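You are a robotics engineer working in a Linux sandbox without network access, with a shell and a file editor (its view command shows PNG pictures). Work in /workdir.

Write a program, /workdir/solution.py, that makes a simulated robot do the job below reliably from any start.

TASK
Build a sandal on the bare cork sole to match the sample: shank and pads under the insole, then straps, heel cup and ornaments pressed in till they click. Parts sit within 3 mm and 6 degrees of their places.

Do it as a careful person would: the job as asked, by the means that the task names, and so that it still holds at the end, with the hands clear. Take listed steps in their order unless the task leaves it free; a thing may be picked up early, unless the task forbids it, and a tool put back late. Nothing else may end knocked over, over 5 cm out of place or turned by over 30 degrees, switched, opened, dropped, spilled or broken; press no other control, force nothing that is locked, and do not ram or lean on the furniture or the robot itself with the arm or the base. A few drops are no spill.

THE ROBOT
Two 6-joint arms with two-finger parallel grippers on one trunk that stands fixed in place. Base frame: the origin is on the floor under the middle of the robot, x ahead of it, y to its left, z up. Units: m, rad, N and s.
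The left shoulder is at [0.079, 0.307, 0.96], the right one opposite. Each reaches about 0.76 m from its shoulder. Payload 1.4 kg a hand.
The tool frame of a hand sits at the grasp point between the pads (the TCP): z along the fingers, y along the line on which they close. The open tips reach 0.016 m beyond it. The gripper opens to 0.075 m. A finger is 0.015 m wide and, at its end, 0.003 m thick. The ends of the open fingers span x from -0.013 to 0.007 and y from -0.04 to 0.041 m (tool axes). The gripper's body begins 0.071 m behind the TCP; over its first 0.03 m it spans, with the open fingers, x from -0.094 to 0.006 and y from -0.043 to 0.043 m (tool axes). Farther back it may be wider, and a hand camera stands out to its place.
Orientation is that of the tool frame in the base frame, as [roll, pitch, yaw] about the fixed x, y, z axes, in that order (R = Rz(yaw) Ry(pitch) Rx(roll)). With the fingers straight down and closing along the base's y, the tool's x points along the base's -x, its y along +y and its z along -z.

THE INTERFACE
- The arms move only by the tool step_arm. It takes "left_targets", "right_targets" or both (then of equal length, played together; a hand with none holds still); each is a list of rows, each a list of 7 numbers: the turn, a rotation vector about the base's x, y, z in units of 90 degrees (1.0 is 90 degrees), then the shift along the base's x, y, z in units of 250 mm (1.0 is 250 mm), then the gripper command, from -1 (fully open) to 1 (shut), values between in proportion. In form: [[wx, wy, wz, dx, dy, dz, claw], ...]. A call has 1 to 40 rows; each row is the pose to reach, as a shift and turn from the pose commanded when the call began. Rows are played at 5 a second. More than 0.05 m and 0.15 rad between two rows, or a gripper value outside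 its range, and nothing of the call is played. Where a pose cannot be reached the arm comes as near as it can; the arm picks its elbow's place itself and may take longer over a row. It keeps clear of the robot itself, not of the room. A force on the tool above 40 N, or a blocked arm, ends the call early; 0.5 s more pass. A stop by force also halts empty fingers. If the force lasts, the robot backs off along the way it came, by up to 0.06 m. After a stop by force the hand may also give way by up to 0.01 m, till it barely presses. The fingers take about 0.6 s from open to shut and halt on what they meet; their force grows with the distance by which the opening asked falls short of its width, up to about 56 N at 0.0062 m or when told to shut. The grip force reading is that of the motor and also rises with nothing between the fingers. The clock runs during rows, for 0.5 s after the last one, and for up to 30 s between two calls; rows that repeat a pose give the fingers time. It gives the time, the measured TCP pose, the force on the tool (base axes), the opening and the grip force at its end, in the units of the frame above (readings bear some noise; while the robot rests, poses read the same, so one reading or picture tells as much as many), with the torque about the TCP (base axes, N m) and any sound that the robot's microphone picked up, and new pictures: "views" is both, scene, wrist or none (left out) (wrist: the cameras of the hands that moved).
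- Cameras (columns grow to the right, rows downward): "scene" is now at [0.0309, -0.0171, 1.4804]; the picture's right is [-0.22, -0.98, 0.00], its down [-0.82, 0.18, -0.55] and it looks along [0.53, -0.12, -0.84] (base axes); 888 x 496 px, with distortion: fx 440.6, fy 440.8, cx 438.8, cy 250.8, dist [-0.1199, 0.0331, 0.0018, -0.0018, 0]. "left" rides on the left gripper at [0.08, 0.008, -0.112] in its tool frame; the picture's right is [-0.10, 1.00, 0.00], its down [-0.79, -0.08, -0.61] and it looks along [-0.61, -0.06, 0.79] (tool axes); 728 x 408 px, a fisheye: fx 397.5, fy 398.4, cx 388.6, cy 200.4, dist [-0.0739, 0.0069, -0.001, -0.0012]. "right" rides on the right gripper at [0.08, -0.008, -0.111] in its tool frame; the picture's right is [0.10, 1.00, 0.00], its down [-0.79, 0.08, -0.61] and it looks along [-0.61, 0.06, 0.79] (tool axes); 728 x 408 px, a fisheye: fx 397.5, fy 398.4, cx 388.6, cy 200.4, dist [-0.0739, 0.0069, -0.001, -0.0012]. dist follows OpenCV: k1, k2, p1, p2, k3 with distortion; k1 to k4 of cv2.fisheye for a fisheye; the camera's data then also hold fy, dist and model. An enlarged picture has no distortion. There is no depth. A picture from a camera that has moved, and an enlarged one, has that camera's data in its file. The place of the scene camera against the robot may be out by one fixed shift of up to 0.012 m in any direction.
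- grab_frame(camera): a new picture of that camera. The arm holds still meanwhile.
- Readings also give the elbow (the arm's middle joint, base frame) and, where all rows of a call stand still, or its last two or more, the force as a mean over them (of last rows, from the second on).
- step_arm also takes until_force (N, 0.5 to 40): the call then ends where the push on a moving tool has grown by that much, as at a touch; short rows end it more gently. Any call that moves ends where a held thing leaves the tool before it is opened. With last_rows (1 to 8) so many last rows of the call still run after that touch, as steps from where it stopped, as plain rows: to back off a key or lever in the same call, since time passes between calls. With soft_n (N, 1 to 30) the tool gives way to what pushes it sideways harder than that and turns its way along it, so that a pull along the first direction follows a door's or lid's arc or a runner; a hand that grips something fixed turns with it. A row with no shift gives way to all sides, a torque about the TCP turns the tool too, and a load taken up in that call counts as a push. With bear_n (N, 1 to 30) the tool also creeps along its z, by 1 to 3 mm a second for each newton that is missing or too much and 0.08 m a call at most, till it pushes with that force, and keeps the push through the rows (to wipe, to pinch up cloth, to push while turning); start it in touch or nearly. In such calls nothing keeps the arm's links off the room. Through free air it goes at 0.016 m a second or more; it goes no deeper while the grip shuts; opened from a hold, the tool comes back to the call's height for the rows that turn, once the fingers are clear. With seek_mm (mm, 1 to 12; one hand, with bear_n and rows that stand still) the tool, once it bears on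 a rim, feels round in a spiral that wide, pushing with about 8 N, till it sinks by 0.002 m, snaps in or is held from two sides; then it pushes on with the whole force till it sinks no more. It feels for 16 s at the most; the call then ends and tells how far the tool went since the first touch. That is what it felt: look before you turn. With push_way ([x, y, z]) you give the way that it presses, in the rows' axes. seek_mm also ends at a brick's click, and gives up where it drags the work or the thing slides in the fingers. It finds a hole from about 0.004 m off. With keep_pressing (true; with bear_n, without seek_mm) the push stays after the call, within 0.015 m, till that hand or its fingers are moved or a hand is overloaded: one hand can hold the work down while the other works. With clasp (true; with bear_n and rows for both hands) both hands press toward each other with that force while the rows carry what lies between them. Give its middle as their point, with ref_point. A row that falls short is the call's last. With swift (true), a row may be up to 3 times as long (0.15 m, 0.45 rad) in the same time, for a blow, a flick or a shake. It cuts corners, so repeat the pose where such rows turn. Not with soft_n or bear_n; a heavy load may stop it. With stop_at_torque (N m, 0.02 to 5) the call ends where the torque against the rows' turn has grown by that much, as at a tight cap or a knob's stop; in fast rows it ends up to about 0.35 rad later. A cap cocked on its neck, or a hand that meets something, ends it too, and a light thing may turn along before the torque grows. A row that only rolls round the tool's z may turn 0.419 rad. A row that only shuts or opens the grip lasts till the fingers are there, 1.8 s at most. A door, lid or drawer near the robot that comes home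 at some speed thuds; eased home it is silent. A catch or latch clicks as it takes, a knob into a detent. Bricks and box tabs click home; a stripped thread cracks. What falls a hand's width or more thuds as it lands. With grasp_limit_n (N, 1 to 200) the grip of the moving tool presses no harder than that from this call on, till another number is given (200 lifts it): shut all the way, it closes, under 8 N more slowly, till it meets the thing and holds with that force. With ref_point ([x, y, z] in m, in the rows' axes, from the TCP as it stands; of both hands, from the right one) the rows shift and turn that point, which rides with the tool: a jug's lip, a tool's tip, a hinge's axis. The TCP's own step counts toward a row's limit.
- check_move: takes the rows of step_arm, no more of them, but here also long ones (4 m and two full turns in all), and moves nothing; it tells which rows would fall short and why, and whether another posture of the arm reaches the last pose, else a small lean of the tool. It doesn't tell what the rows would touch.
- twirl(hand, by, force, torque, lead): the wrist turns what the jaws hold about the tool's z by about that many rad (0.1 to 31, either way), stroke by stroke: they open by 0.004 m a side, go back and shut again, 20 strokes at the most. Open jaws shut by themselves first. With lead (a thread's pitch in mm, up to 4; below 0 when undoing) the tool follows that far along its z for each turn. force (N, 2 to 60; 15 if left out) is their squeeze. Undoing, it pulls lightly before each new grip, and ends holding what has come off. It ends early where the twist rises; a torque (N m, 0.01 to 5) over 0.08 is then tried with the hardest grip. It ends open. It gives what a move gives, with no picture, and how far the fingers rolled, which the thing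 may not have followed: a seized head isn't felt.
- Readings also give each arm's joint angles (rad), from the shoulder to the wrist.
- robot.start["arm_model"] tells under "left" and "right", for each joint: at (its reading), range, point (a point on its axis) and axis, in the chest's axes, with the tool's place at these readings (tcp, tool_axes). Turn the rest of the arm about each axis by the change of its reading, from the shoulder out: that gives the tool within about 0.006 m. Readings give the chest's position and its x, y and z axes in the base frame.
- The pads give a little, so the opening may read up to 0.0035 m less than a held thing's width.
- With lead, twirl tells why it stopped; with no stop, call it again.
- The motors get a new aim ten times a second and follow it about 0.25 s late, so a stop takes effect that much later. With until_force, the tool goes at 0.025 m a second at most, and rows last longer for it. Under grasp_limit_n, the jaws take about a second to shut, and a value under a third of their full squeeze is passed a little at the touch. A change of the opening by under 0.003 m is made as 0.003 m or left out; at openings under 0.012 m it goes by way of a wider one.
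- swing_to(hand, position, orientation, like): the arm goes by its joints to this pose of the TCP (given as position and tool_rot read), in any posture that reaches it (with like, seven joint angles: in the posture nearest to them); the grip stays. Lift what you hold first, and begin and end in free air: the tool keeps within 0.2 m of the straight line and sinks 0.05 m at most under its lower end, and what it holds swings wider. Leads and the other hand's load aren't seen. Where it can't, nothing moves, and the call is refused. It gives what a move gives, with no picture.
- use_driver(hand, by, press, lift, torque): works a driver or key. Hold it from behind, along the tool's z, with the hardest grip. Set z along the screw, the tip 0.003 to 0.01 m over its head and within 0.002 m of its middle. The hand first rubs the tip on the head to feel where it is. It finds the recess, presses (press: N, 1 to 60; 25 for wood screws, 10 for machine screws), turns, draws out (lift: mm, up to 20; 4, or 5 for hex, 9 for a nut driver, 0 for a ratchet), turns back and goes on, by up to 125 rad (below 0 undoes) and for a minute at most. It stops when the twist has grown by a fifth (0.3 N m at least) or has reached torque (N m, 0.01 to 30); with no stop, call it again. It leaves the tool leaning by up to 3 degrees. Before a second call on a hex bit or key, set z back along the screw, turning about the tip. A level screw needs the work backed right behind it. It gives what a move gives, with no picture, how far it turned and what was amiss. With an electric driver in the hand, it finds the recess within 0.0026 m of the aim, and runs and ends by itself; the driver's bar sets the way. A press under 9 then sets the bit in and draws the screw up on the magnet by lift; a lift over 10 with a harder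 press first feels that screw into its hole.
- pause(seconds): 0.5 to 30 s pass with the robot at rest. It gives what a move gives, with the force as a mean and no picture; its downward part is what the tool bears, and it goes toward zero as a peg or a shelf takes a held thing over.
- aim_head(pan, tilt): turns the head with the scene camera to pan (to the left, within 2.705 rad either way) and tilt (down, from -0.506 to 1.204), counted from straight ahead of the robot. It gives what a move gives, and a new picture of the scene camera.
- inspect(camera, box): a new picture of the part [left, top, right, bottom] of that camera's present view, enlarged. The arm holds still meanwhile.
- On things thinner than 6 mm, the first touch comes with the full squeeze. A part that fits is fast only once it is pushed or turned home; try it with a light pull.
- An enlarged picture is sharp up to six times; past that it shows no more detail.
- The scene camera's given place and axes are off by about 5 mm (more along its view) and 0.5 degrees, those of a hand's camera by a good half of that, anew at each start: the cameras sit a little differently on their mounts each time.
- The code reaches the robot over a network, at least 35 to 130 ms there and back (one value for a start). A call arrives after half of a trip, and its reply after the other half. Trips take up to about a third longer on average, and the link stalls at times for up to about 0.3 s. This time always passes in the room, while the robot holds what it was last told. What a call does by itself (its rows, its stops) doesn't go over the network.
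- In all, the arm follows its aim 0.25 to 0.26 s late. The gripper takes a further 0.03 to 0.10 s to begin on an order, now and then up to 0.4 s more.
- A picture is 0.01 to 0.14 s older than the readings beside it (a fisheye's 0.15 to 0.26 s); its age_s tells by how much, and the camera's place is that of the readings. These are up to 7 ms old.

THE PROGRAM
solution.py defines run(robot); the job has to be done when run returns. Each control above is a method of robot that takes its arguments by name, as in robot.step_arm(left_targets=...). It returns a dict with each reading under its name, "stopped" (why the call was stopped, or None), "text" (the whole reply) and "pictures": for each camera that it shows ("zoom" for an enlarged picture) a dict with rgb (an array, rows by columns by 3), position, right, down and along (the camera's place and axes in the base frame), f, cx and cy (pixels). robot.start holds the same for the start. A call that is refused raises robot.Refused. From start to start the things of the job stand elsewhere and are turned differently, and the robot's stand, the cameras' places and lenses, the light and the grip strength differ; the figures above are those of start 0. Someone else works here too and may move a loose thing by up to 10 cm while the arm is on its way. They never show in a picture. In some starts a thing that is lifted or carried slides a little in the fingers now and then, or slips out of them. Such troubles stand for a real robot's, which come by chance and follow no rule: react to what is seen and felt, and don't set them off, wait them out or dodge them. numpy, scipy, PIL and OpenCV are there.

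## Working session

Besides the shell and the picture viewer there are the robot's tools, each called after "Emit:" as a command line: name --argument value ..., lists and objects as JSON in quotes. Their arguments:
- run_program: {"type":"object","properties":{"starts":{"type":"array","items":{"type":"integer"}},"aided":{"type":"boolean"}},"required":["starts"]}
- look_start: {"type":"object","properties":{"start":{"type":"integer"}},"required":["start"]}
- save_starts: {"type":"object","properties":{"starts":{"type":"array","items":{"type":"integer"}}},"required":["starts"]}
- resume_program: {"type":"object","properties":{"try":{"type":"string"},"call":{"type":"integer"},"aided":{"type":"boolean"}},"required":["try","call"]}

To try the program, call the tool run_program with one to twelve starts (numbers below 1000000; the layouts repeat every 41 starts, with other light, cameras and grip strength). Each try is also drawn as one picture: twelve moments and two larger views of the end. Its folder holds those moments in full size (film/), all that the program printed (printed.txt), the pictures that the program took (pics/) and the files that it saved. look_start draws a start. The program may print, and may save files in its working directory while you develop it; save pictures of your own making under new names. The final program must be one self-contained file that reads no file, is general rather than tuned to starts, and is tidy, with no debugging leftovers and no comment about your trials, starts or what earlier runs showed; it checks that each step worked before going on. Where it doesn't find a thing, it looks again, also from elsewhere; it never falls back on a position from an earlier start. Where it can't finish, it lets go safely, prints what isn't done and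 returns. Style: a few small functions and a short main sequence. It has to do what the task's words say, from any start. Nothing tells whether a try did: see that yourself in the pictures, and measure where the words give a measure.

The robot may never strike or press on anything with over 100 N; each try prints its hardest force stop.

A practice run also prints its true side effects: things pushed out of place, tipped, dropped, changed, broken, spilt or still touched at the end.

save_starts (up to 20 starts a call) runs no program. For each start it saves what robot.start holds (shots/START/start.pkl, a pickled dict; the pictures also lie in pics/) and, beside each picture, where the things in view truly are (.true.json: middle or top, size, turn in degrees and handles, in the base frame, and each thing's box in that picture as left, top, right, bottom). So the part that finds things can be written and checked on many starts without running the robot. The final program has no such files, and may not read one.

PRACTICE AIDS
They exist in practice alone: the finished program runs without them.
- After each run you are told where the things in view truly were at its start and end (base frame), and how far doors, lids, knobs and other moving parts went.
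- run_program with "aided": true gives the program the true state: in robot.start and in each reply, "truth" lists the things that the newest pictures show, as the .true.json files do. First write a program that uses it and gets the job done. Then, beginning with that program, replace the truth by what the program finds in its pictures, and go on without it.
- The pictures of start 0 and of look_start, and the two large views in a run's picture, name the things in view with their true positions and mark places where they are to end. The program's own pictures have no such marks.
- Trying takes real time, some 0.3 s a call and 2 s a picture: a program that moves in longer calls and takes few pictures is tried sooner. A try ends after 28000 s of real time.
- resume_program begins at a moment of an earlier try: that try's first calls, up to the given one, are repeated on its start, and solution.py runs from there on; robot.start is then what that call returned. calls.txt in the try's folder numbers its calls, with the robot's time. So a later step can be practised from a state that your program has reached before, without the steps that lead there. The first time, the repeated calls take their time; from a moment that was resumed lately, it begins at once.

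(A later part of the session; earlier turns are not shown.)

```bash
cd /workdir && cat src/40_find.py src/50_arm.py
```

```text
# ---------------------------------------------------------------- finding things on the table

TABLE_Z, TABLE_SIZE = 0.74, np.array([0.42, 1.2])
TILTS = {**dict.fromkeys(PADS, (0, 90)), **dict.fromkeys(ARCHES, (90, 0, 180)), "heel cup": (90, 0, -148),
         "small stud": (0, 43, 90, 140, 180), "large stud": (0, 32, 90, 180), "buckle": (0, 180)}
SUPPORTS = {"shank": ("block", 0.012), "insole": ("rest", 0.014), "buckle": ("stand", 0.018)}
STUDS = ("small stud", "large stud")
ROUND = ("heel pad", *STUDS)
SEARCH_ORDER = (("sole",), ("sample",), ("insole", "buckle", "shank", *PADS), ("stand",), ("sign",),
                ("heel cup", *ARCHES), ("large stud", "small stud"))
REVERSIBLE = ("shank", "forefoot pad", "buckle", *ARCHES)
PROPS = [np.eye(3), *turn(0, [-0.45, 0.45]), *turn(1, [-0.45, 0.45])]


def lying(name, tilt, x=0.0, y=0.0, yaw=0.0, level=0.0, prop=PROPS[0]):
    """Pose of a thing that rests, tilted by so many degrees and perhaps propped up, with its middle over (x, y)."""
    solid, R = SOLIDS[name], prop @ turn(0, np.radians(tilt))
    base = np.r_[(R @ solid.middle)[:2], (solid.points @ R[2]).min()]
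    return pose(turn(2, yaw), [x, y, TABLE_Z + level]) @ pose(R, -base)


def middle_of(name, T):
    return apply(T, SOLIDS[name].middle[None])[..., 0, :]


def top_of(name, T):
    """The middle of a part's upper face."""
    points = SOLIDS[name].skin[0]
    return (T @ shift(0, 0, points[np.hypot(*points.T[:2]) < 0.003, 2].max()))[:3, 3]


def lowest(name, T):
    """Height of a thing's lowest point over the table."""
    return apply(T, SOLIDS[name].points)[:, 2].min() - TABLE_Z


def tilt_of(T):
    return np.degrees(np.arccos(np.clip(T[2, 2], -1, 1)))


def settled(name, T):
    """The resting pose that is nearest to T."""
    x, y, _ = middle_of(name, T)
    tilt = -tilt_of(T) if name == "heel cup" and T[2, 1] < 0 else tilt_of(T)
    tilt = min(TILTS.get(name, (0,)), key=lambda t: abs(t - tilt))
    yaw = np.arctan2(T[0, 2], -T[1, 2]) if 0 < tilt < 180 else np.arctan2(T[1, 0], T[0, 0])
    return lying(name, tilt, x, y, yaw, min(levels_of(name), key=lambda level: abs(level - lowest(name, T))))


def afloat(name, T):
    """The pose T, raised if it seems to be sunk into the table."""
    return raised(T, max(0, -lowest(name, T)))


def perched(name, T):
    """Whether a part lies on or against another thing."""
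    rest = settled(name, T)
    heights = np.sort(apply(np.array([afloat(name, T), rest]), SOLIDS[name].points)[..., 2])
    return name in SEATS and (np.abs(heights[0] - heights[1]).max() > 0.007 or abs(tilt_of(T) - tilt_of(rest)) > 12)


def unseated(name, T, seat_pose):
    """The farthest that a point of the part lies from its place; a round part may be turned."""
    off = gap(T, seat_pose) * [1, 1, 1, 1, 1, name not in ROUND]
    return np.linalg.norm(off[:3] + np.cross(off[3:], SOLIDS[name].points @ T[:3, :3].T), axis=1).max()


def twins_of(name):
    """Turns that leave a part looking the same."""
    count = 24 if name in ROUND else 2 if name in REVERSIBLE else 1
    return pose(turn(2, np.arange(count) * 2 * np.pi / count))


def levels_of(name):
    return (SUPPORTS[name][1], 0.0) if name in SUPPORTS else (0.0,)


def yaws_of(name, tilt, step):
    if name == "sign" or name in ROUND and tilt % 180 == 0:
        return np.zeros(1)
    return np.arange(0, np.pi if name in REVERSIBLE and tilt % 180 == 0 else 2 * np.pi, np.radians(step))


def top_view(shots, size=0.0006):
    """One picture, looking straight down, from several that were taken from the same place."""
    first = Picture(shots[0])
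    eye, R = first.T[:3, 3], np.array([[0, -1, 0], [-1, 0, 0], [0, 0, -1.0]])
    f, centre = (eye[2] - TABLE_Z) / size, (np.array([0.9, 0.92]) - eye[1::-1]) / size
    rgb = np.zeros((int(0.82 / size), int(1.7 / size), 3), np.uint8)
    back = np.linalg.inv([[f, 0, centre[0] - 0.5], [0, f, centre[1] - 0.5], [0, 0, 1]])
    for p in map(Picture, shots):
        warp = np.array([[p.f, 0, p.centre[0]], [0, p.f, p.centre[1]], [0, 0, 1]]) @ p.T[:3, :3].T @ R @ back
        cv2.warpPerspective(p.rgb, warp, rgb.shape[1::-1], rgb, cv2.INTER_LINEAR | cv2.WARP_INVERSE_MAP,
                            cv2.BORDER_TRANSPARENT)
    return Picture({"rgb": rgb, "f": f, "cx": centre[0], "cy": centre[1]}, pose(R, eye))


def ground(picture, pixels, height=TABLE_Z):
    """Where the rays of these pixels come down to that height."""
    rays = np.concatenate([(pixels - picture.centre) / picture.f, np.ones(pixels.shape[:-1] + (1,))], -1)
    rays = rays @ picture.T[:3, :3].T
    return picture.T[:3, 3] + rays * (height - picture.T[2, 3]) / np.minimum(rays[..., 2:], -1e-3)


def find_table(view):
    """Near right and far left corner of the table's top."""
    step = 0.004
    grid = np.stack(np.meshgrid(np.arange(0.1, 0.92, step), np.arange(-0.9, 1.0, step), [TABLE_Z], indexing="ij"), -1)[:, :, 0]
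    tones = view.read(view.pixels(grid), 1.5)
    central = (np.abs(grid[..., 0] - 0.48) < 0.1) & (np.abs(grid[..., 1]) < 0.4)
    off = np.linalg.norm((tones - np.median(tones[central], axis=0)) * [0.2, 1, 1], axis=-1)
    deep, wide = np.rint(TABLE_SIZE / step).astype(int)
    weights = np.repeat([-4, 0, 1, 4], [8, 3, deep - 8, 8])[:, None] * np.ones(wide)
    sums = cv2.matchTemplate(np.exp(-(off / 0.06) ** 2).astype(np.float32), weights.astype(np.float32), cv2.TM_CCORR)
    row, column = np.unravel_index(sums.argmax(), sums.shape)
    light = np.median(tones[:, column:column + wide, 0], axis=1)
    near_far = np.clip(row + 11 + deep + np.arange(-4, 12), 0, len(light) - 1)
    shadow = near_far[(light - ndimage.median_filter(light, 7))[near_far].argmin()]
    corner = np.array([grid[shadow, 0, 0] - step - TABLE_SIZE[0], grid[0, column, 1]])
    return np.array([corner, corner + TABLE_SIZE])


class Finder:
    """Finds resting things in one picture by their colours, and checks them by their edges."""

    def __init__(self, picture, table, known=()):
        self.picture, self.others, self.close = picture, [], bool(known)
        self.shrink = max(1, round(0.0012 * picture.f / (picture.T[2, 3] - TABLE_Z)))
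        tones = picture.tones(0.8)[::self.shrink, ::self.shrink]
        spots = ground(picture, np.indices(tones.shape[1::-1]).T * self.shrink)[..., :2]
        self.on_table = ((spots > table[0]) & (spots < table[1])).all(-1)
        self.open = ((spots > table[0]) & (spots < table[1] + [0.07, 0.02])).all(-1)
        self.shown, self.level = np.full(self.open.shape, TABLE, np.uint8), np.zeros(self.open.shape)
        for solid, T in known:
            self.explain(solid, T)
        self.tones, self.unlike = tones - np.median(tones[self.on_table & self.open], axis=0), {}
        if self.close:
            near = {m: ndimage.binary_dilation(self.shown == m, iterations=3) for m in np.unique(self.shown)}
            expected = np.any([where & ((self.match(m) > 0.55) | (m == FINGER)) for m, where in near.items()], 0)
            self.open |= ndimage.binary_dilation(self.shown != TABLE, iterations=2) & ~expected

    def match(self, material):
        """How much each pixel is like this material: 1 if alike, 0 if no more so than the table."""
        if material not in self.unlike:
            weights = np.array([0.6 if material in (BLACK, CARD) else 0.25, 1, 1], np.float32)
            apart = np.linalg.norm(TONES[material] * weights) if material not in (TABLE, MIRROR) else np.float32(1e-6)
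            self.unlike[material] = np.linalg.norm((self.tones - TONES[material]) * weights, axis=-1) / apart
        return np.clip(1.3 * (1 - self.unlike[material]), 0, 1)

    def pattern(self, solid, T, cells=26):
        """Pixels of a grid over the solid and the material that each shows, and pixels all round it."""
        pixels = self.picture.pixels(apply(T, solid.points))
        pitch = np.ptp(pixels, axis=0).prod() ** 0.5 / cells
        grid = np.stack(np.meshgrid(*map(np.arange, pixels.min(0) - 3 * pitch, pixels.max(0) + 3 * pitch, [pitch] * 2)), -1)
        rays = (grid.reshape(-1, 2) - self.picture.centre) / self.picture.f
        face = solid.hit(inv(self.picture.T) @ T, rays)[1].reshape(grid.shape[:2])
        ring = ndimage.binary_dilation(face >= 0, iterations=3) & ~ndimage.binary_dilation(face >= 0)
        return grid[face >= 0] / self.shrink, solid.material[face[face >= 0]], grid[ring] / self.shrink

    def poses_at(self, name, peak):
        """Poses in which a thing may lie at this place in the picture."""
        level = self.level[tuple(slice(max(0, i - 6), i + 7) for i in peak)].max() * self.close
        tilts = TILTS.get(name, (0,))[:None if self.close else 1 + (name in UPPERS)]
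        for tilt, prop in itertools.product(tilts, PROPS if level and name in SEATS and name not in STUDS else PROPS[:1]):
            height = middle_of(name, lying(name, tilt, level=level or levels_of(name)[0], prop=prop))[2]
            x, y, _ = ground(self.picture, peak[::-1] * self.shrink, height)
            yield from (lying(name, tilt, x, y, yaw, level or levels_of(name)[0], prop) for yaw in yaws_of(name, tilt, 12))

    def guesses(self, name, solid):
        """Likely poses of a thing, by colour alone, each with its score."""
        centre = ground(self.picture, np.argwhere(self.on_table).mean(0)[::-1] * self.shrink)
        shares = np.bincount(self.pattern(solid, lying(name, 0, *centre[:2]))[1])
        radius = solid.radius * self.picture.f / (self.picture.T[2, 3] - TABLE_Z) / self.shrink
        maps = {m: cv2.GaussianBlur(self.match(m) * self.open, (0, 0), radius / 25) for m in np.unique(solid.material)}
        own = np.max([maps[m] for m in np.flatnonzero(shares > 0.15 * shares.sum())], axis=0)
        heat = cv2.GaussianBlur(own * self.on_table, (0, 0), radius / 2.5)
        peaks = np.argwhere((heat == ndimage.maximum_filter(heat, int(radius) + 1)) & (heat > 0.03))
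        steps = np.linspace(-0.6, 0.6, 17) * radius
        shifts = np.stack(np.meshgrid(steps, steps), -1).reshape(-1, 1, 2)
        for peak in sorted(peaks, key=lambda p: -heat[tuple(p)])[:3 if self.close else 5]:
            for T in self.poses_at(name, peak):
                inside, materials, ring = self.pattern(solid, T)
                score = sum(sample(maps[m], inside[materials == m] + shifts).sum(1) for m in np.unique(materials))
                score = (score - 0.7 * sample(own, ring + shifts).sum(1)) / len(inside)
                middle = middle_of(name, T)
                spot = ground(self.picture, (peak[::-1] + shifts[score.argmax(), 0]) * self.shrink, middle[2])
                yield score.max(), shift(spot - middle) @ T

    def check(self, name, solid, guess):
        height, lean = (0.01, 0.2) if perched(name, guess) else (0.002, 0.01)
        prior = belief(guess, shift(middle_of(name, guess)), [0.01, 0.01, height, lean, lean, 0.2])
        return Fit([(self.picture, self.others)], solid, guess, prior, (12, 8, 5, 3), count=250)

    def find(self, name, solid):
        """A score from 0 to 1 and the best pose for a thing."""
        guesses = sorted(self.guesses(name, solid), key=lambda guess: -guess[0])[:12 if self.close else 5]
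        fits = [(min(1, score / 0.5), self.check(name, solid, T)) for score, T in guesses]
        return max(((share * fit.quality * (fit.seen > 60), fit.T) for share, fit in fits), key=lambda f: f[0], default=(0, None))

    def search(self, solids, last):
        """Poses of those things that the picture shows: first those that are where they were, then the large and plain."""
        fits = {name: self.check(name, solid, last[name]) for name, solid in solids.items() if name in last}
        poses = {name: fit.T for name, fit in fits.items() if fit.quality > 0.65}
        for name, T in poses.items():
            self.explain(solids[name], T)
        for group in SEARCH_ORDER:
            found = {name: self.find(name, solids[name]) for name in group if name in solids and name not in poses}
            while found and max(score for score, _ in found.values()) > (0.58 if self.close else 0.4):
                name = max(found, key=lambda n: found[n][0])
                poses[name] = found.pop(name)[1]
                self.explain(solids[name], poses[name])
                for other, (_, T) in found.items():
                    if T is not None and np.linalg.norm(middle_of(other, T) - middle_of(name, poses[name])) < 0.05:
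                        found[other] = self.find(other, solids[other])
            for name in set(found) & set(last) - set(SEATS):
                self.explain(solids[name], last[name])
        return poses

    def explain(self, solid, T):
        """Leaves the pixels of a thing that was found out of further searches, and notes what they should show."""
        self.others.append((solid, T))
        points, materials = apply(T, solid.skin[0]), solid.skin[1]
        order = np.argsort(-points @ self.picture.T[:3, 2])
        order = order[self.picture.shows(points[order], self.shrink)]
        where = tuple(np.rint(self.picture.pixels(points[order]) / self.shrink).astype(int).T[::-1])
        self.shown[where], self.level[where] = materials[order], (points[order, 2] - TABLE_Z) * (materials[order] != FINGER)
        self.open &= cv2.dilate(self.shown, np.ones((4, 4), np.uint8)) == TABLE


# ---------------------------------------------------------------- the arms

UPPER_ARM, FOREARM, FOREARM_BEND, WRIST = 0.264, np.hypot(0.245, 0.06), np.arctan2(0.06, 0.245), 0.074
WRIST_TO_TCP = np.array([0.044, 0, 0.1663])
JOINT_LIMITS = np.array([[-1.7, -1.536, 0.035, -1.536, -1.536, -2.059], [1.7, 2.059, 3.054, 1.536, 1.536, 2.059]])
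LAGS = np.outer([-1, 1], [5, 15, 10, 8, 8, 6]) * 1e-3
STIFFNESS = np.array([80, 80, 80, 10, 10, 10.0])
TUCKED = np.array([0, -0.55, 2.0, 1.45, 0, 0])
OPEN = 75


class Trouble(Exception):
    """A step did not go as planned."""


class Missing(Trouble):
    """A thing was looked for everywhere in vain."""


MISHAPS = (Trouble, ValueError, IndexError, cv2.error)


class Arm:
    """Joints: base yaw, shoulder, elbow, wrist pitch, wrist yaw and roll."""

    def __init__(self, side):
        self.side, self.outward = side, 1 if side == "left" else -1
        self.base = np.array([0.06, 0.3 * self.outward, 0.96])

    def chain(self, joints):
        """The tool's pose, and a point on each joint's axis, and those axes."""
        yaw, shoulder, elbow, pitch, swing, roll = np.moveaxis(joints, -1, 0)
        heading, slope = turn(2, yaw), shoulder + elbow - np.pi / 2
        rises = np.stack([0 * yaw, np.pi / 2 - shoulder, FOREARM_BEND - slope, -slope - pitch], -1)[..., None]
        links = (np.cos(rises) * heading[..., None, :, 0] + np.sin(rises) * UP) * [[0.02], [UPPER_ARM], [FOREARM], [WRIST]]
        points = self.base + np.concatenate([0 * links[..., :1, :], links, 0 * links[..., :1, :]], -2).cumsum(-2)
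        pitched = heading @ turn(1, slope + pitch)
        R = pitched @ turn(2, swing) @ turn(0, roll) @ turn(1, np.pi / 2)
        axes = np.stack([heading[..., 2], *[heading[..., 1]] * 3, pitched[..., 2], R[..., 2]], -2)
        return pose(R, points[..., 5, :] + R @ WRIST_TO_TCP), points, axes

    def forward(self, joints):
        return self.chain(joints)[0]

    def jacobian(self, joints, point):
        _, points, axes = self.chain(joints)
        return np.c_[np.cross(axes, point - points), axes].T

    def inverse(self, T):
        """Joints for a pose of the tool, and by how much they keep from their limits and the elbow from being straight."""
        R = T[..., :3, :3]
        x, y, z = np.moveaxis(T[..., :3, 3] - R @ WRIST_TO_TCP - self.base, -1, 0)
        yaw = np.arctan2(y, x)
        M = turn(2, -yaw) @ R @ turn(1, -np.pi / 2)
        down = np.arctan2(-M[..., 2, 0], M[..., 0, 0])
        r, z = np.hypot(x, y) - 0.02 - WRIST * np.cos(down), z + WRIST * np.sin(down)
        d = np.hypot(r, z)
        shoulder = np.arctan2(r, z) - np.arccos(np.clip((UPPER_ARM ** 2 + d ** 2 - FOREARM ** 2) / (2 * UPPER_ARM * d), -1, 1))
        slope = FOREARM_BEND - np.arctan2(z - UPPER_ARM * np.cos(shoulder), r - UPPER_ARM * np.sin(shoulder))
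        joints = np.stack([yaw, shoulder, slope - shoulder + np.pi / 2, down - slope,
                           np.arcsin(np.clip(M[..., 1, 0], -1, 1)), np.arctan2(-M[..., 1, 2], M[..., 1, 1])], -1)
        room = np.minimum(joints - JOINT_LIMITS[0], JOINT_LIMITS[1] - joints).min(-1)
        return joints, np.minimum(room, joints[..., 2] - FOREARM_BEND - 0.27)


class Rig:
    """The robot's controls, with the latest readings kept."""

    def __init__(self, robot):
        self.robot, self.readings, self.snaps = robot, dict(robot.start), 0

    def __call__(self, control, **arguments):
        try:
            reply = getattr(self.robot, control)(**arguments)
        except self.robot.Refused as refusal:
            raise Trouble(f"the robot refused: {refusal}") from refusal
        self.readings.update(reply)
        self.snaps += "snap" in reply.get("heard", "")
        return reply


class Hand(Arm):
    """Moves one arm. Its joints truly stand at their readings plus offsets, which its camera finds."""

    def __init__(self, rig, side):
        super().__init__(side)
        self.rig, self.offsets, self.opening = rig, np.zeros(6), OPEN
        self.aim, self.lags = self.joints, LAGS
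        self.held = self.grasp = self.hold = self.origin = None
        self.tried, self.failed = [], []
        self.lens = rig.readings["pictures"][side]
        self.mount = inv(self.read_pose) @ Picture(self.lens).T

    def reading(self, name):
        return self.rig.readings[f"{self.side}_{name}"]

    @property
    def width(self):
        return self.reading("width") / MM

    @property
    def read_pose(self):
        return pose(Rotation.from_euler("xyz", self.reading("tool_rot")).as_matrix(), self.reading("position"))

    @property
    def joints(self):
        yaw, shoulder, _, elbow, pitch, swing, roll = self.reading("joint angles")
        rough = np.array([-yaw * self.outward, shoulder, elbow, pitch, (swing - np.pi / 2) * self.outward, -roll * self.outward])
        T, weights = self.forward(rough), np.repeat([7, 0.7], 3)
        A = self.jacobian(rough, T[:3, 3]) * weights[:, None]
        return rough + self.offsets + np.linalg.solve(A.T @ A + np.eye(6), A.T @ (weights * gap(self.read_pose, T)))

    @property
    def tool(self):
        return self.forward(self.joints)

    def synchronise(self):
        """Makes the commanded pose a known one."""
        T = self.read_pose
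        self.aim = self.inverse(T)[0]
        self.rig("swing_to", hand=self.side, position=T[:3, 3].tolist(), orientation=list(self.reading("tool_rot")))

    def rows_to(self, corners, pace):
        """Joint positions along straight lines from the present aim through these, at most pace metres apart."""
        path = [self.aim + self.offsets]
        for corner in corners:
            tools = self.forward(np.linspace(path[-1], corner, 11))
            steps = inv(tools[:-1]) @ tools[1:]
            size = np.linalg.norm(np.r_[steps[:, :3, 3], 0.32 * rotvec(steps)], axis=1).max()
            path += list(np.linspace(path[-1], corner, int(10 * size / pace) + 2)[1:])
        return path[1:]

    def play(self, path, **options):
        """Commands these joint positions, in rows that are short enough; tells whether that went without a stop."""
        path = [np.clip(joints - self.offsets, *JOINT_LIMITS + [[0.01], [-0.01]]) + self.offsets for joints in path]
        while path := self.rows_to(path, 0.046):
            aims, path = np.array(path[:20]) - self.offsets, path[20:]
            start, claw = self.forward(self.aim), 1 - 2 * self.opening / OPEN
            steps = [gap(T, start) for T in self.forward(aims)]
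            rows = [np.r_[d[3:] / (np.pi / 2), d[:3] / 0.25, claw].tolist() for d in steps]
            reply, self.aim = self.rig("step_arm", **{f"{self.side}_targets": rows}, **options), aims[-1]
            if reply["stopped"] or "out of reach" in reply["text"]:
                self.synchronise()
            if "left the tool" in reply["text"]:
                raise Trouble("it slipped out of the fingers")
            if reply["stopped"]:
                return False
        return True

    def go(self, *corners, pace=0.04, free=True):
        """Moves through these joint positions, aiming past the last for a moment by as much as the joints trail."""
        sense = np.clip((corners[-1] - (corners[-2] if len(corners) > 1 else self.joints)) / 0.001, -1, 1)
        shares = (1 + np.outer([-1, 1], sense)) / 2
        path = self.rows_to([*corners[:-1], corners[-1] + (shares * self.lags).sum(0)], pace)
        if not self.play(path + path[-1:] * 2 + [corners[-1] + self.lags.mean(0)]):
            raise Trouble("the arm was stopped")
        short = (corners[-1] - self.joints) * np.abs(sense) * free
        if np.abs(short).max() > 0.08:
            self.play(self.rows_to([self.joints - 0.3 * short], pace))
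            raise Trouble("the arm is held up")
        self.lags = np.clip(self.lags + (0.3 + 0.4 * shares) * short, LAGS - 0.014, LAGS + 0.014)

    def reach(self, *tools, free=True):
        """Moves the tool through these poses nearby."""
        self.go(*self.inverse(np.array(tools))[0], pace=0.01 if free else 0.004, free=free)

    def grip(self, opening, **options):
        self.opening = opening
        return self.play([self.aim + self.offsets] * 2, **options)

    def push(self, tool, point, force, rows=2):
        """Aims so far past a pose of the tool that it bears with this force on a point."""
        joints = self.inverse(tool)[0]
        aim = joints + self.lags.mean(0) + np.array(force) @ self.jacobian(joints, point)[:3] / STIFFNESS
        self.play(list(np.linspace(self.aim + self.offsets, aim, rows + 1)[1:]) + [aim] * 2)

    def look(self, points):
        """An enlarged picture that takes in these points, as far as they lie in the clear part of the view."""
        eye = self.tool @ self.mount
        pixels = np.clip(raw_pixels(self.lens, apply(inv(eye), points)), (120, 15), (660, 300))
        low, high = pixels.min(0) - 14, pixels.max(0) + 14
        side = np.clip((high - low).max(), 130, 400)
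        corner = np.clip((low + high - side) / 2, 0, np.array(self.lens["rgb"].shape[1::-1]) - side)
        shot = self.rig("inspect", camera=self.side, box=np.r_[corner, corner + side].astype(int).tolist())["pictures"]["zoom"]
        return Picture(shot, eye)
```

```bash
cd /workdir && cat src/60_plan.py
```

```text
# ---------------------------------------------------------------- planning

LEANS, STANDOFF = range(-50, 51, 10), 0.035
STOP_TILTS = {**dict.fromkeys(UPPERS, (0, 90)), **{name: TILTS[name][1:2] for name in STUDS}}
HALF_TURNS = {"heel cup": (120,), "buckle": (75, 82), **dict.fromkeys(STUDS, (90,))}
SIGHT_LINE = np.linspace((80, 0, -112), (45, 0, -35), 4) * MM


@functools.lru_cache(maxsize=80)
def hand_balls(opening):
    """Balls (x, y, z, radius) that stand for the gripper, in the tool frame."""
    depths = np.r_[16:-24:-4, -24:-63:-9.5]
    front, back, inner, outer = (np.interp(-depths, -np.array(FINGER_RINGS)[:, 0], v) for v in np.array(FINGER_RINGS).T[1:])
    edges = [(front, outer), (back, np.minimum(outer, inner + 3)), ((front + back) / 2, outer / 2 + 1)]
    balls = [np.c_[x, side * (opening / 2 + y), depths, (16 - depths) / 20] for x, y in edges for side in (-1, 1)]
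    balls.append(np.c_[tips(opening) / MM, np.zeros(4)])
    balls.append([(-92, side * (opening / 2 + y), -54, 2) for side in (-1, 1) for y in (4, 16, 28)])
    balls.append([(x, y, -75, 12) for x in (-88, -44, 0) for y in np.linspace(-1, 1, 5) * max(35, opening / 2 + 15)])
    balls.append([(85, 0, -115, 23), (45, 0, -115, 24), (-44, 0, -115, 38), (-44, 0, -155, 38)])
    return np.concatenate(balls) * MM


class Room:
    """Distances to the things on the table, to the wall, to the furniture beside the table and to the robot's plate."""
    CELL, LAYERS = 0.002, 80

    def __init__(self, table, things):
        self.table, self.corner = table, np.r_[table[0] - 0.04, TABLE_Z]
        heights = np.zeros(((TABLE_SIZE + 0.08) / self.CELL).astype(int))
        for solid, T in things:
            points = (apply(T, solid.skin[0]) - self.corner) / self.CELL
            cells = np.clip(np.rint(points[:, :2]).astype(int), 0, np.array(heights.shape) - 1)
            np.maximum.at(heights, tuple(cells.T), points[:, 2] - 1)
        layers = [np.full(heights.shape, 0.06, np.float32)]
        for k in range(self.LAYERS):
            across = (cv2.distanceTransform((heights <= k).astype(np.uint8), cv2.DIST_L2, 3) - 0.5) * self.CELL
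            layers.append(np.minimum(across, layers[-1] + 0.8 * self.CELL))
        self.field = np.stack(layers[1:], -1)

    def distances(self, points):
        """From the things, from the surroundings and from the table's top."""
        x, y, z = np.moveaxis(points, -1, 0)
        cells = np.clip(np.rint((points - self.corner) / self.CELL).astype(int), 0, np.array(self.field.shape) - 1)
        things = self.field[tuple(np.moveaxis(cells, -1, 0))] + np.maximum(z - TABLE_Z - self.LAYERS * self.CELL, 0)
        inside = np.minimum(y - self.table[0, 1], self.table[1, 1] - y)
        beside = np.minimum(np.max([inside + 0.06, z - 0.975, 0.13 - x], 0), np.max([inside + 0.12, z - 1.25, 0.27 - x], 0))
        plate = np.hypot(np.maximum(x - 0.16, 0), np.maximum(np.abs(z - 0.84) - 0.045, 0)) - 0.002
        return np.array([things, np.min([beside, self.table[1, 0] - x, plate], 0), z - TABLE_Z])

    def distance(self, points):
        return self.distances(points)[:2].min(0)

    def clearances(self, arm, joints, balls):
        """The least of each of those distances for an arm in these postures."""
        T, points, axes = arm.chain(joints)
        links = np.stack([points[:, 2], points[:, 2:4].mean(1), points[:, 3], points[:, 4] + 0.062 * axes[:, 4],
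                          points[:, 4] - 0.04 * axes[:, 4]], 1)
        centres = np.concatenate([apply(T, balls[:, :3]), links], 1).astype(np.float32)
        return (self.distances(centres) - np.r_[balls[:, 3], 0.055, 0.05, 0.05, 0.04, 0.04]).min(-1)

    def clearance(self, arm, joints, balls):
        """Least distance of an arm from everything but the table, and its least height over that."""
        things, around, height = self.clearances(arm, joints, balls)
        return np.minimum(things, around), height


class Grasp:
    """A way to hold a part: the tool's pose in the part's frame, and the width between the fingers (mm)."""

    def __init__(self, name, flip, centre, axis, lean, ahead=-UP, spare=5, floor=None, wall=False, pinch=None, cost=0.0,
                 final=True):
        self.cost, self.final, self.width = cost, final, np.inf
        for _ in range(4 if wall else 1):
            y = unit(np.array(axis, float))
            z = Rotation.from_rotvec(y * np.radians(lean)).apply(unit(ahead - y * (y @ ahead)))
            R = np.c_[np.cross(y, z) * flip, y * flip, z]
            self.T = pose(R, (np.array(centre) - 13 * z) * MM)
            if floor is not None:
                self.T[2, 3] += floor * MM - apply(self.T, tips(0))[:, 2].min()
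            held = self.between(name, 20 if wall else 80)
            if len(held) < 12:
                return
            if wall:
                normal = R @ np.linalg.svd(held - held.mean(0), full_matrices=False)[2][2]
                axis = normal * np.sign(normal @ y)
        low, high = held[:, 1].min(), held[:, 1].max()
        if pinch is not None:
            off = abs(apply(self.T, held[held[:, 1] > high - 0.3] * MM)[:, 1].mean() / MM - pinch)
            if off > 2:
                return
        self.T, self.away = self.T @ shift(0, (low + high) / 2 * MM, 0), unit(-z - 2 * ahead) @ R
        if held[:, 2].min() > -50 and (high - low < 8.5 or not wall):
            self.width, self.opening = high - low, round(min(OPEN, high - low + 2 * spare))

    def entries(self, askew):
        """Poses of the tool in which to shut the fingers: a thin part turns into line when it is pinched askew."""
        angles = np.array([-0.42, -0.21, 0.21, 0.42]) * min(1, 10 / self.width)
        turns = np.r_[turn(0, angles), turn(2, angles)] if askew else np.eye(3)[None]
        return self.T @ shift(0, 0, 0.013) @ pose(turns) @ shift(0, 0, -0.013)

    def between(self, name, reach):
        """Points of the part (mm, tool frame) that lie in the fingers' way."""
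        x, y, z = points = apply(inv(self.T), SOLIDS[name].skin[0]).T / MM
        rings = np.array(FINGER_RINGS)
        back, outer = (np.interp(-z, -rings[:, 0], rings[:, k]) for k in (2, 4))
        return points.T[(z < 17) & (x < 7.5) & (x > np.minimum(back, -7.5)) & (np.abs(y) < reach / 2 + outer)]


def strap_grasps(name):
    """From above by the edges; by the wall while it lies on an edge; and by a leg, aslant, to stand it up."""
    (line, normals), edge = arch_of(name), SLOTS[name][3] / 2 + 3
    yield from (dict(centre=(0, 0, line[:, 1].max() - 5), axis=(0, 1, 0), lean=lean, spare=4) for lean in LEANS)
    legs = [(0, z, slant) for z in (11, 13, 17, 24, 32) for slant in (-45, 43, 47, 51, 53) if z < 0.5 * line[:, 1].max()]
    walls = [(i, line[i, 1], slant) for i in np.linspace(1, len(line) // 2, 5).astype(int) for slant in range(-45, 46, 15)]
    for (i, z, slant), side in itertools.product(legs + walls, (1, -1)):
        yield dict(centre=(line[i, 0], side * (edge - (edge / 2 - 3 if slant > 30 else 9)), z), lean=side * slant, wall=True,
                   axis=(normals[i, 0], 0, normals[i, 1]), ahead=np.array([0, -side, 0]), spare=6, final=False)


def cup_grasps(_):
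    """Across both sides, where a press bears on all tabs alike; across the front, to stand it up; or by the rim."""
    for y, lean in itertools.product((11, 14, 17, 20), LEANS):
        yield dict(centre=(0, y, 38), axis=(1, 0, 0), lean=lean, pinch=CUP_MIDDLE)
    for lean in range(-180, 46, 15):
        yield dict(centre=(0, 35, 24), axis=(1, 0, 0), lean=lean, final=False)
    wall = curve(mirrored(CUP_WALL), 29)
    for i, lean in itertools.product((2, 5, 8, 11, 14, 17, 20, 23, 26), range(-75, 76, 15)):
        yield dict(centre=wall[i] - 8 * UP, axis=(*normals_of(wall)[i], 0), lean=lean, spare=4, wall=True, cost=2,
                   final=7 < i < 21)


def round_grasps(name):
    """With the lowest corner of the pads at the middle; and from all sides, for a stud that has fallen over."""
    for lean in range(0, 56, 5):
        c, s = np.cos(np.radians(lean)), np.sin(np.radians(lean))
        aside = 7.7 * c - 4.2 * s - np.interp(lean, (0, 15, 30, 55), (7.7, 3.7, 1.8, -1))
        yield dict(centre=(0, aside, 0), axis=(1, 0, 0), lean=lean, floor=5.3 if name in STUDS else 3.3)
    for lean, corner in itertools.product(range(0, 181, 15) if name in STUDS else (), (-5.3, 5.3)):
        centre = turn(0, np.radians(lean)) @ (0, corner, 1.5) + 8 * UP
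        yield dict(centre=centre, axis=(1, 0, 0), lean=lean, cost=0.5, final=False)


def flat_grasps(name):
    """Square to the part's sides; or askew, where there is no other way to reach it."""
    centre, floor, axes = {"shank": ((0, 0, 0), 1.5, (0,)), "forefoot pad": ((0, 0, 0), 3.3, (90, 0, 35, -35)),
                           "insole": ((-2, -18, 0), -4.5, (1.7,)), "buckle": ((0, 0, 0), 2.8, (90, 0, 65, -65))}[name]
    for (rank, yaw), lean in itertools.product(enumerate(axes), (-57, *LEANS, 57)):
        yield dict(centre=centre, axis=turn(2, np.radians(yaw))[:, 0], lean=lean, cost=1.5 * rank, final=rank < 2,
                   floor=0.3 if name == "buckle" and rank else floor)
    if name == "shank":
        for y, slope, lean in itertools.product((-27, 27), (-30, -20, -10, 10, 20, 30), (-25, 0, 25)):
            yield dict(centre=(0, y, 1), axis=turn(1, np.radians(slope))[:, 0], lean=lean, cost=abs(slope) / 10, final=False)
    elif name == "buckle":
        for lean, corner in itertools.product(range(-180, 180, 15), (-4, 0, 4)):
            yield dict(centre=turn(0, np.radians(lean)) @ (0, corner, 1.5) + UP, axis=(1, 0, 0), lean=lean, cost=2, final=False)
    elif name == "insole":
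        for lean in range(-20, 21, 5):
            yield dict(centre=centre, axis=(1, 0.03, 0), lean=lean, floor=0.6, cost=2 + abs(lean) / 5)
        for slope, lean in itertools.product((-12, -6, 6, 12), (-20, 0, 20)):
            yield dict(centre=(-2, -18, -abs(slope) / 2), axis=(1, 0.03, np.radians(slope)), lean=lean, cost=3, final=False)


@functools.cache
def grasps_of(name):
    ways = strap_grasps if name in ARCHES else cup_grasps if name in UPPERS else round_grasps if name in ROUND else flat_grasps
    grasps = [Grasp(name, flip, **way) for way in ways(name) for flip in (1, -1)]
    return [grasp for grasp in grasps if grasp.width < OPEN - 4]


def grazing(name, grasp):
    """Cost of seeing the part and its seat from a low angle; infinite for a grasp that cannot seat it."""
    steepness = unit((grasp.T @ [*SIGHT_LINE[0], 1])[:3] - grasp.T[:3, 3])[2]
    return max(0, 0.6 - steepness) * (30 if name == "insole" else 10) if grasp.final else np.inf


def posture_costs(arm, room, tools, opening):
    """Cost of bringing the tool to each of these poses; infinite where that cannot be done."""
    costs, can = np.full(len(tools), np.inf), np.flatnonzero(tools[:, 2, 2] < -0.5)
    joints, play = arm.inverse(tools[can])
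    can, joints, play = (v[play > 0.06] for v in (can, joints, play))
    hover, hover_play = arm.inverse(backed(tools[can], STANDOFF + 0.005))
    play = np.min([play, hover_play, arm.inverse(raised(tools[can], 0.02))[1]], 0)
    can, joints, hover, play = (v[play > 0.04] for v in (can, joints, hover, play))
    if len(can):
        free, height = room.clearance(arm, joints, hand_balls(opening))
        free = np.minimum(free, room.clearance(arm, hover, hand_balls(opening)[-4:])[0])
        cramped = 0.006 / np.maximum(free, 2e-4) - 5000 * np.minimum(free, 0) + 0.001 / np.maximum(height, 1e-4)
        strained = 4 * (1 + tools[can, 2, 2]) + 0.08 / play + np.interp(joints[:, 2], (0.5, 0.9, 1.25), (6, 1, 0))
        blinkered = 3 * np.clip(1 - room.distance(apply(tools[can], SIGHT_LINE)).min(1) / 0.035, 0, 1)
        costs[can] = np.where((free > -0.004) & (height > 0.0005), cramped + strained + blinkered, np.inf)
    return costs


def laid_down(name, poses, grip, opening):
    """Resting poses of a held part, leant and lifted just enough for the hand to clear the table, and what that costs."""
    _, first, kind = np.unique(poses[:, 2].round(4) + 0.0, axis=0, return_index=True, return_inverse=True)
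    leans, balls = np.radians([0, -3, 3, -6, 6, -9, 9]), hand_balls(opening)
    turns = grip @ pose(turn(1, leans)) @ inv(grip)
    ways = poses[first, None] @ turns
    bottom = apply(ways, SOLIDS[name].points)[..., 2].min(-1)
    drop = np.maximum(bottom + 0.0015 - (apply(ways @ grip, balls[:, :3])[..., 2] - balls[:, 3]).min(-1), 0)
    costs = np.where(drop < 0.015, 25 * np.abs(leans) + 0.7 * drop / MM, np.inf)
    best = (kind.ravel(), costs.argmin(1)[kind.ravel()])
    return pose(p=np.outer((TABLE_Z - bottom + drop)[best], UP)) @ poses @ turns[best[1]], costs[best]


def grasp_costs(arms, room, name, poses):
    """Costs by arm, grasp and pose of the part."""
    return np.array([[g.cost + posture_costs(arm, room, poses @ g.T, g.opening) for g in grasps_of(name)] for arm in arms])


def stop_costs(arms, room, name, poses):
    """Costs of putting the part down, and of taking it up, by arm, grasp and resting pose."""
    costs = np.full((2, len(arms), len(grasps_of(name)), len(poses)), np.inf, np.float32)
    for (a, arm), (g, grasp) in itertools.product(enumerate(arms), enumerate(grasps_of(name))):
        laid, awkward = laid_down(name, poses, grasp.T, grasp.opening)
        can = np.isfinite(awkward)
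        costs[:, a, g, can] = grasp.cost + awkward[can] + posture_costs(arm, room, laid[can] @ grasp.T, grasp.opening)
        costs[1, a, g, awkward > 0.65] = np.inf
    return costs


def free_places(name, room, tilts):
    """Resting poses on free spots of the table, for a part to be put down and taken anew."""
    (x0, y0), (x1, y1) = room.table
    spots = np.array([(x, y, TABLE_Z) for x in np.arange(max(x0 + 0.06, 0.26), min(x1 - 0.07, 0.58), 0.01)
                      for y in np.arange(max(y0 + 0.12, -0.5), min(y1 - 0.12, 0.5), 0.01)])
    free = room.distance(spots) - min(SOLIDS[name].radius, 0.042)
    merit, chosen = np.where(free > 0.008, np.minimum(free, 0.04), 0), []
    while merit.max() > 0 and len(chosen) < 36:
        chosen.append(spots[merit.argmax()])
        merit[np.linalg.norm(spots - chosen[-1], axis=1) < 0.055] = 0
    poses = [lying(name, tilt, x, y, yaw) for x, y, _ in chosen for tilt in tilts for yaw in yaws_of(name, tilt, 20)]
    poses = np.reshape(poses, (-1, 4, 4))
    points = apply(poses, few(SOLIDS[name].skin[0]))
    return poses[(room.distance(points).min(1) > 0.008) & ((points[..., :2] > room.table[0]) & (points[..., :2] < room.table[1])).all((1, 2))]


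class Plan:
    """What the rest of a part's way to its seat costs, by arm and grasp, directly or by way of stops on the table."""

    def __init__(self, arms, name, T, seat_pose, room):
        self.arms, self.name, self.room, self.twins = arms, name, room, twins_of(name)
        self.half_turns = HALF_TURNS.get(name, ()) if T[2, 2] < -0.3 else ()
        self.stops = self.onward = None
        self.seats = shift(0, 0, 0.012 if name in INLAYS else 0.005) @ seat_pose @ self.twins
        self.ahead = 2 * grasp_costs(arms, room, name, self.seats).min(2) + [grazing(name, g) for g in grasps_of(name)]

    def consider_stops(self):
        """Works out in which poses the part can be put down, and the cost from each onward."""
        if self.stops is None:
            places = free_places(self.name, self.room, STOP_TILTS.get(self.name, (0,)) + self.half_turns)
            twins = self.twins[::12 if self.name in STUDS else 2 if self.name in ROUND else 1]
            self.stops = (places[:, None] @ twins).reshape(-1, 4, 4)
            down, up = stop_costs(self.arms, self.room, self.name, self.stops)
            if self.half_turns:
                rests = np.array([settled(self.name, T) @ twins for T in places]).reshape(-1, 4, 4)
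                up = stop_costs(self.arms, self.room, self.name, rests)[1]
            for _ in range(3):
                onward = (up + self.ahead[..., None]).min((0, 1)).reshape(-1, len(twins)).min(1)
                self.onward = 6 + np.repeat(onward, len(twins))
                self.ahead = np.minimum(self.ahead, (down + self.onward).min(2, initial=np.inf))

    def options(self, T, room, habit, askew):
        """The best of the ways to take the part at T: its whole cost, its own share of that, arm, grasp and tool pose."""
        grasps, rest = grasps_of(self.name), (afloat if perched(self.name, T) else settled)(self.name, T)
        tools = np.array([(rest @ self.twins[:, None] @ grasp.entries(askew)).reshape(-1, 4, 4) for grasp in grasps])
        openings = [min(OPEN, grasp.opening + 8 * askew) for grasp in grasps]
        own = np.array([[grasp.cost + 4 * askew + posture_costs(arm, room, *way) for grasp, *way in zip(grasps, tools, openings)]
                        for arm in self.arms])
        if (own + self.ahead[..., None]).min() > 10.5:
            self.consider_stops()
        tools = T @ inv(rest) @ tools
        costs = own + self.ahead[..., None]
        for cost, arm in zip(costs, self.arms):
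            hovers = arm.inverse(backed(tools, STANDOFF))[0]
            cost += habit * np.minimum(np.abs(hovers - arm.joints).max(-1), 0.6)
            cost += sum(4 * np.exp(-10 * np.square(hovers - joints).sum(-1)) for joints in arm.failed)
        a, g, k = np.unravel_index(costs.argmin(), costs.shape)
        grasp = copy.copy(grasps[g])
        grasp.opening = openings[g]
        return costs[a, g, k], own[a, g, k], self.arms[a], grasp, tools[g, k]

    def choose(self, T, room, habit):
        """The best arm, grasp and tool pose for the part at T: by habit near the present posture, and unlike any that failed."""
        best = self.options(T, room, habit, False)
        if best[1] > 12 or np.isinf(best[0]):
            best = min(best, self.options(T, room, habit, True), key=lambda option: option[0])
        if np.isinf(best[0]):
            raise Trouble(f"no hand can get at the {self.name}")
        return best[2:]

    def goal(self, arm, grasp, grip):
        """Where to take the part, given the tool's true pose in its frame, and whether that is the seat."""
        opening = grasp.opening
        direct = 2 * posture_costs(arm, self.room, self.seats @ grip, opening) + grazing(self.name, grasp)
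        if direct.min() > 9:
            self.consider_stops()
            poses, awkward = laid_down(self.name, self.stops, grip, opening)
            away = np.abs(arm.inverse(poses @ grip)[0] - arm.joints).max(-1)
            costs = posture_costs(arm, self.room, poses @ grip, opening) + awkward + self.onward + 0.3 * away
            if costs.min(initial=np.inf) < direct.min():
                return poses[costs.argmin()], False
        if np.isinf(direct.min()):
            raise Trouble(f"there is no place for the {self.name}")
        return self.seats[direct.argmin()], True


def route(hand, goal, room, load=None):
    """Corners of a short, clear way to these joint positions. A load (points in the tool frame) stays over the table."""
    def lifts(joints):
        raised = [hand.inverse(shift(0, 0, h) @ hand.forward(joints)) for h in (0.03, 0.06, 0.1, 0.15)]
        return [joints] + [u for u, play in raised if play > 0.04]

    def drawn_in(joints, part):
        return joints + part * (TUCKED - joints) * [0, 1, 1, 1, 1, 0]

    start, best = hand.joints, (np.inf, None)
    balls = hand_balls(round(max(hand.width, hand.opening)))
    balls = balls if load is None else np.r_[balls, np.c_[load, np.zeros(len(load))]]
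    for a, b, part in itertools.product(lifts(start), lifts(goal), (0, 0.25, 0.55, 1)):
        corners = np.array([start, a, drawn_in(a, part), drawn_in(b, part), b, goal])
        run = np.r_[0, np.cumsum(np.abs(np.diff(corners, axis=0)) @ [0.4, 0.4, 0.3, 0.2, 0.2, 0.08])]
        if run[-1] < best[0]:
            at = np.linspace(0, run[-1], int(run[-1] / 0.015) + 2)
            path = np.stack([np.interp(at, run, joint) for joint in corners.T], 1)
            free = room.clearances(hand, path, balls).T
            ends = np.minimum(free[0], free[-1])
            margins = np.minimum((0.035, 0.025, 0.025), ends + (1, 0.01, 1))
            cost = run[-1] + 800 * (np.maximum(margins - free, 0) ** 2).sum() + 10 * (free < np.minimum(ends, 0.002) - 0.001).sum()
            if load is not None:
                cost += 2 * np.maximum(room.table[0] + 0.04 - hand.forward(path)[:, :2, 3], 0).sum()
            best = min(best, (cost, [c for c, step in zip(corners[1:], np.diff(run)) if step > 1e-6] or [goal]), key=lambda b: b[0])
    if best[0] > 20:
        raise Trouble("there is no clear way")
    return best[1]


def viewpoints(hand, room, point, near, far, height):
    """Joint positions, at least so high over the table, at which the hand's camera sees this point above the fingers."""
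    middle, spread = np.array([0, 0.4, 1.5, 0.7, 0, 0]), np.array([1.4, 0.8, 1.0, 0.75, 0.6, 1.8])
    joints = middle + spread * np.random.default_rng(0).uniform(-1, 1, (120000, 6))
    local = apply(inv(hand.forward(joints) @ hand.mount), np.array([point]))[:, 0]
    distance = np.linalg.norm(local, axis=1)
    joints = joints[(unit(local) @ unit(np.array([0, -0.17, 1])) > 0.993) & (distance > near) & (distance < far)]
    free, above = room.clearance(hand, joints, hand_balls(OPEN))
    tools = hand.forward(joints)
    return joints[(free > 0.04) & (above > height) & (tools[:, 2, 2] < -0.6) & ((tools @ hand.mount)[:, 2, 2] < -0.6)]
```

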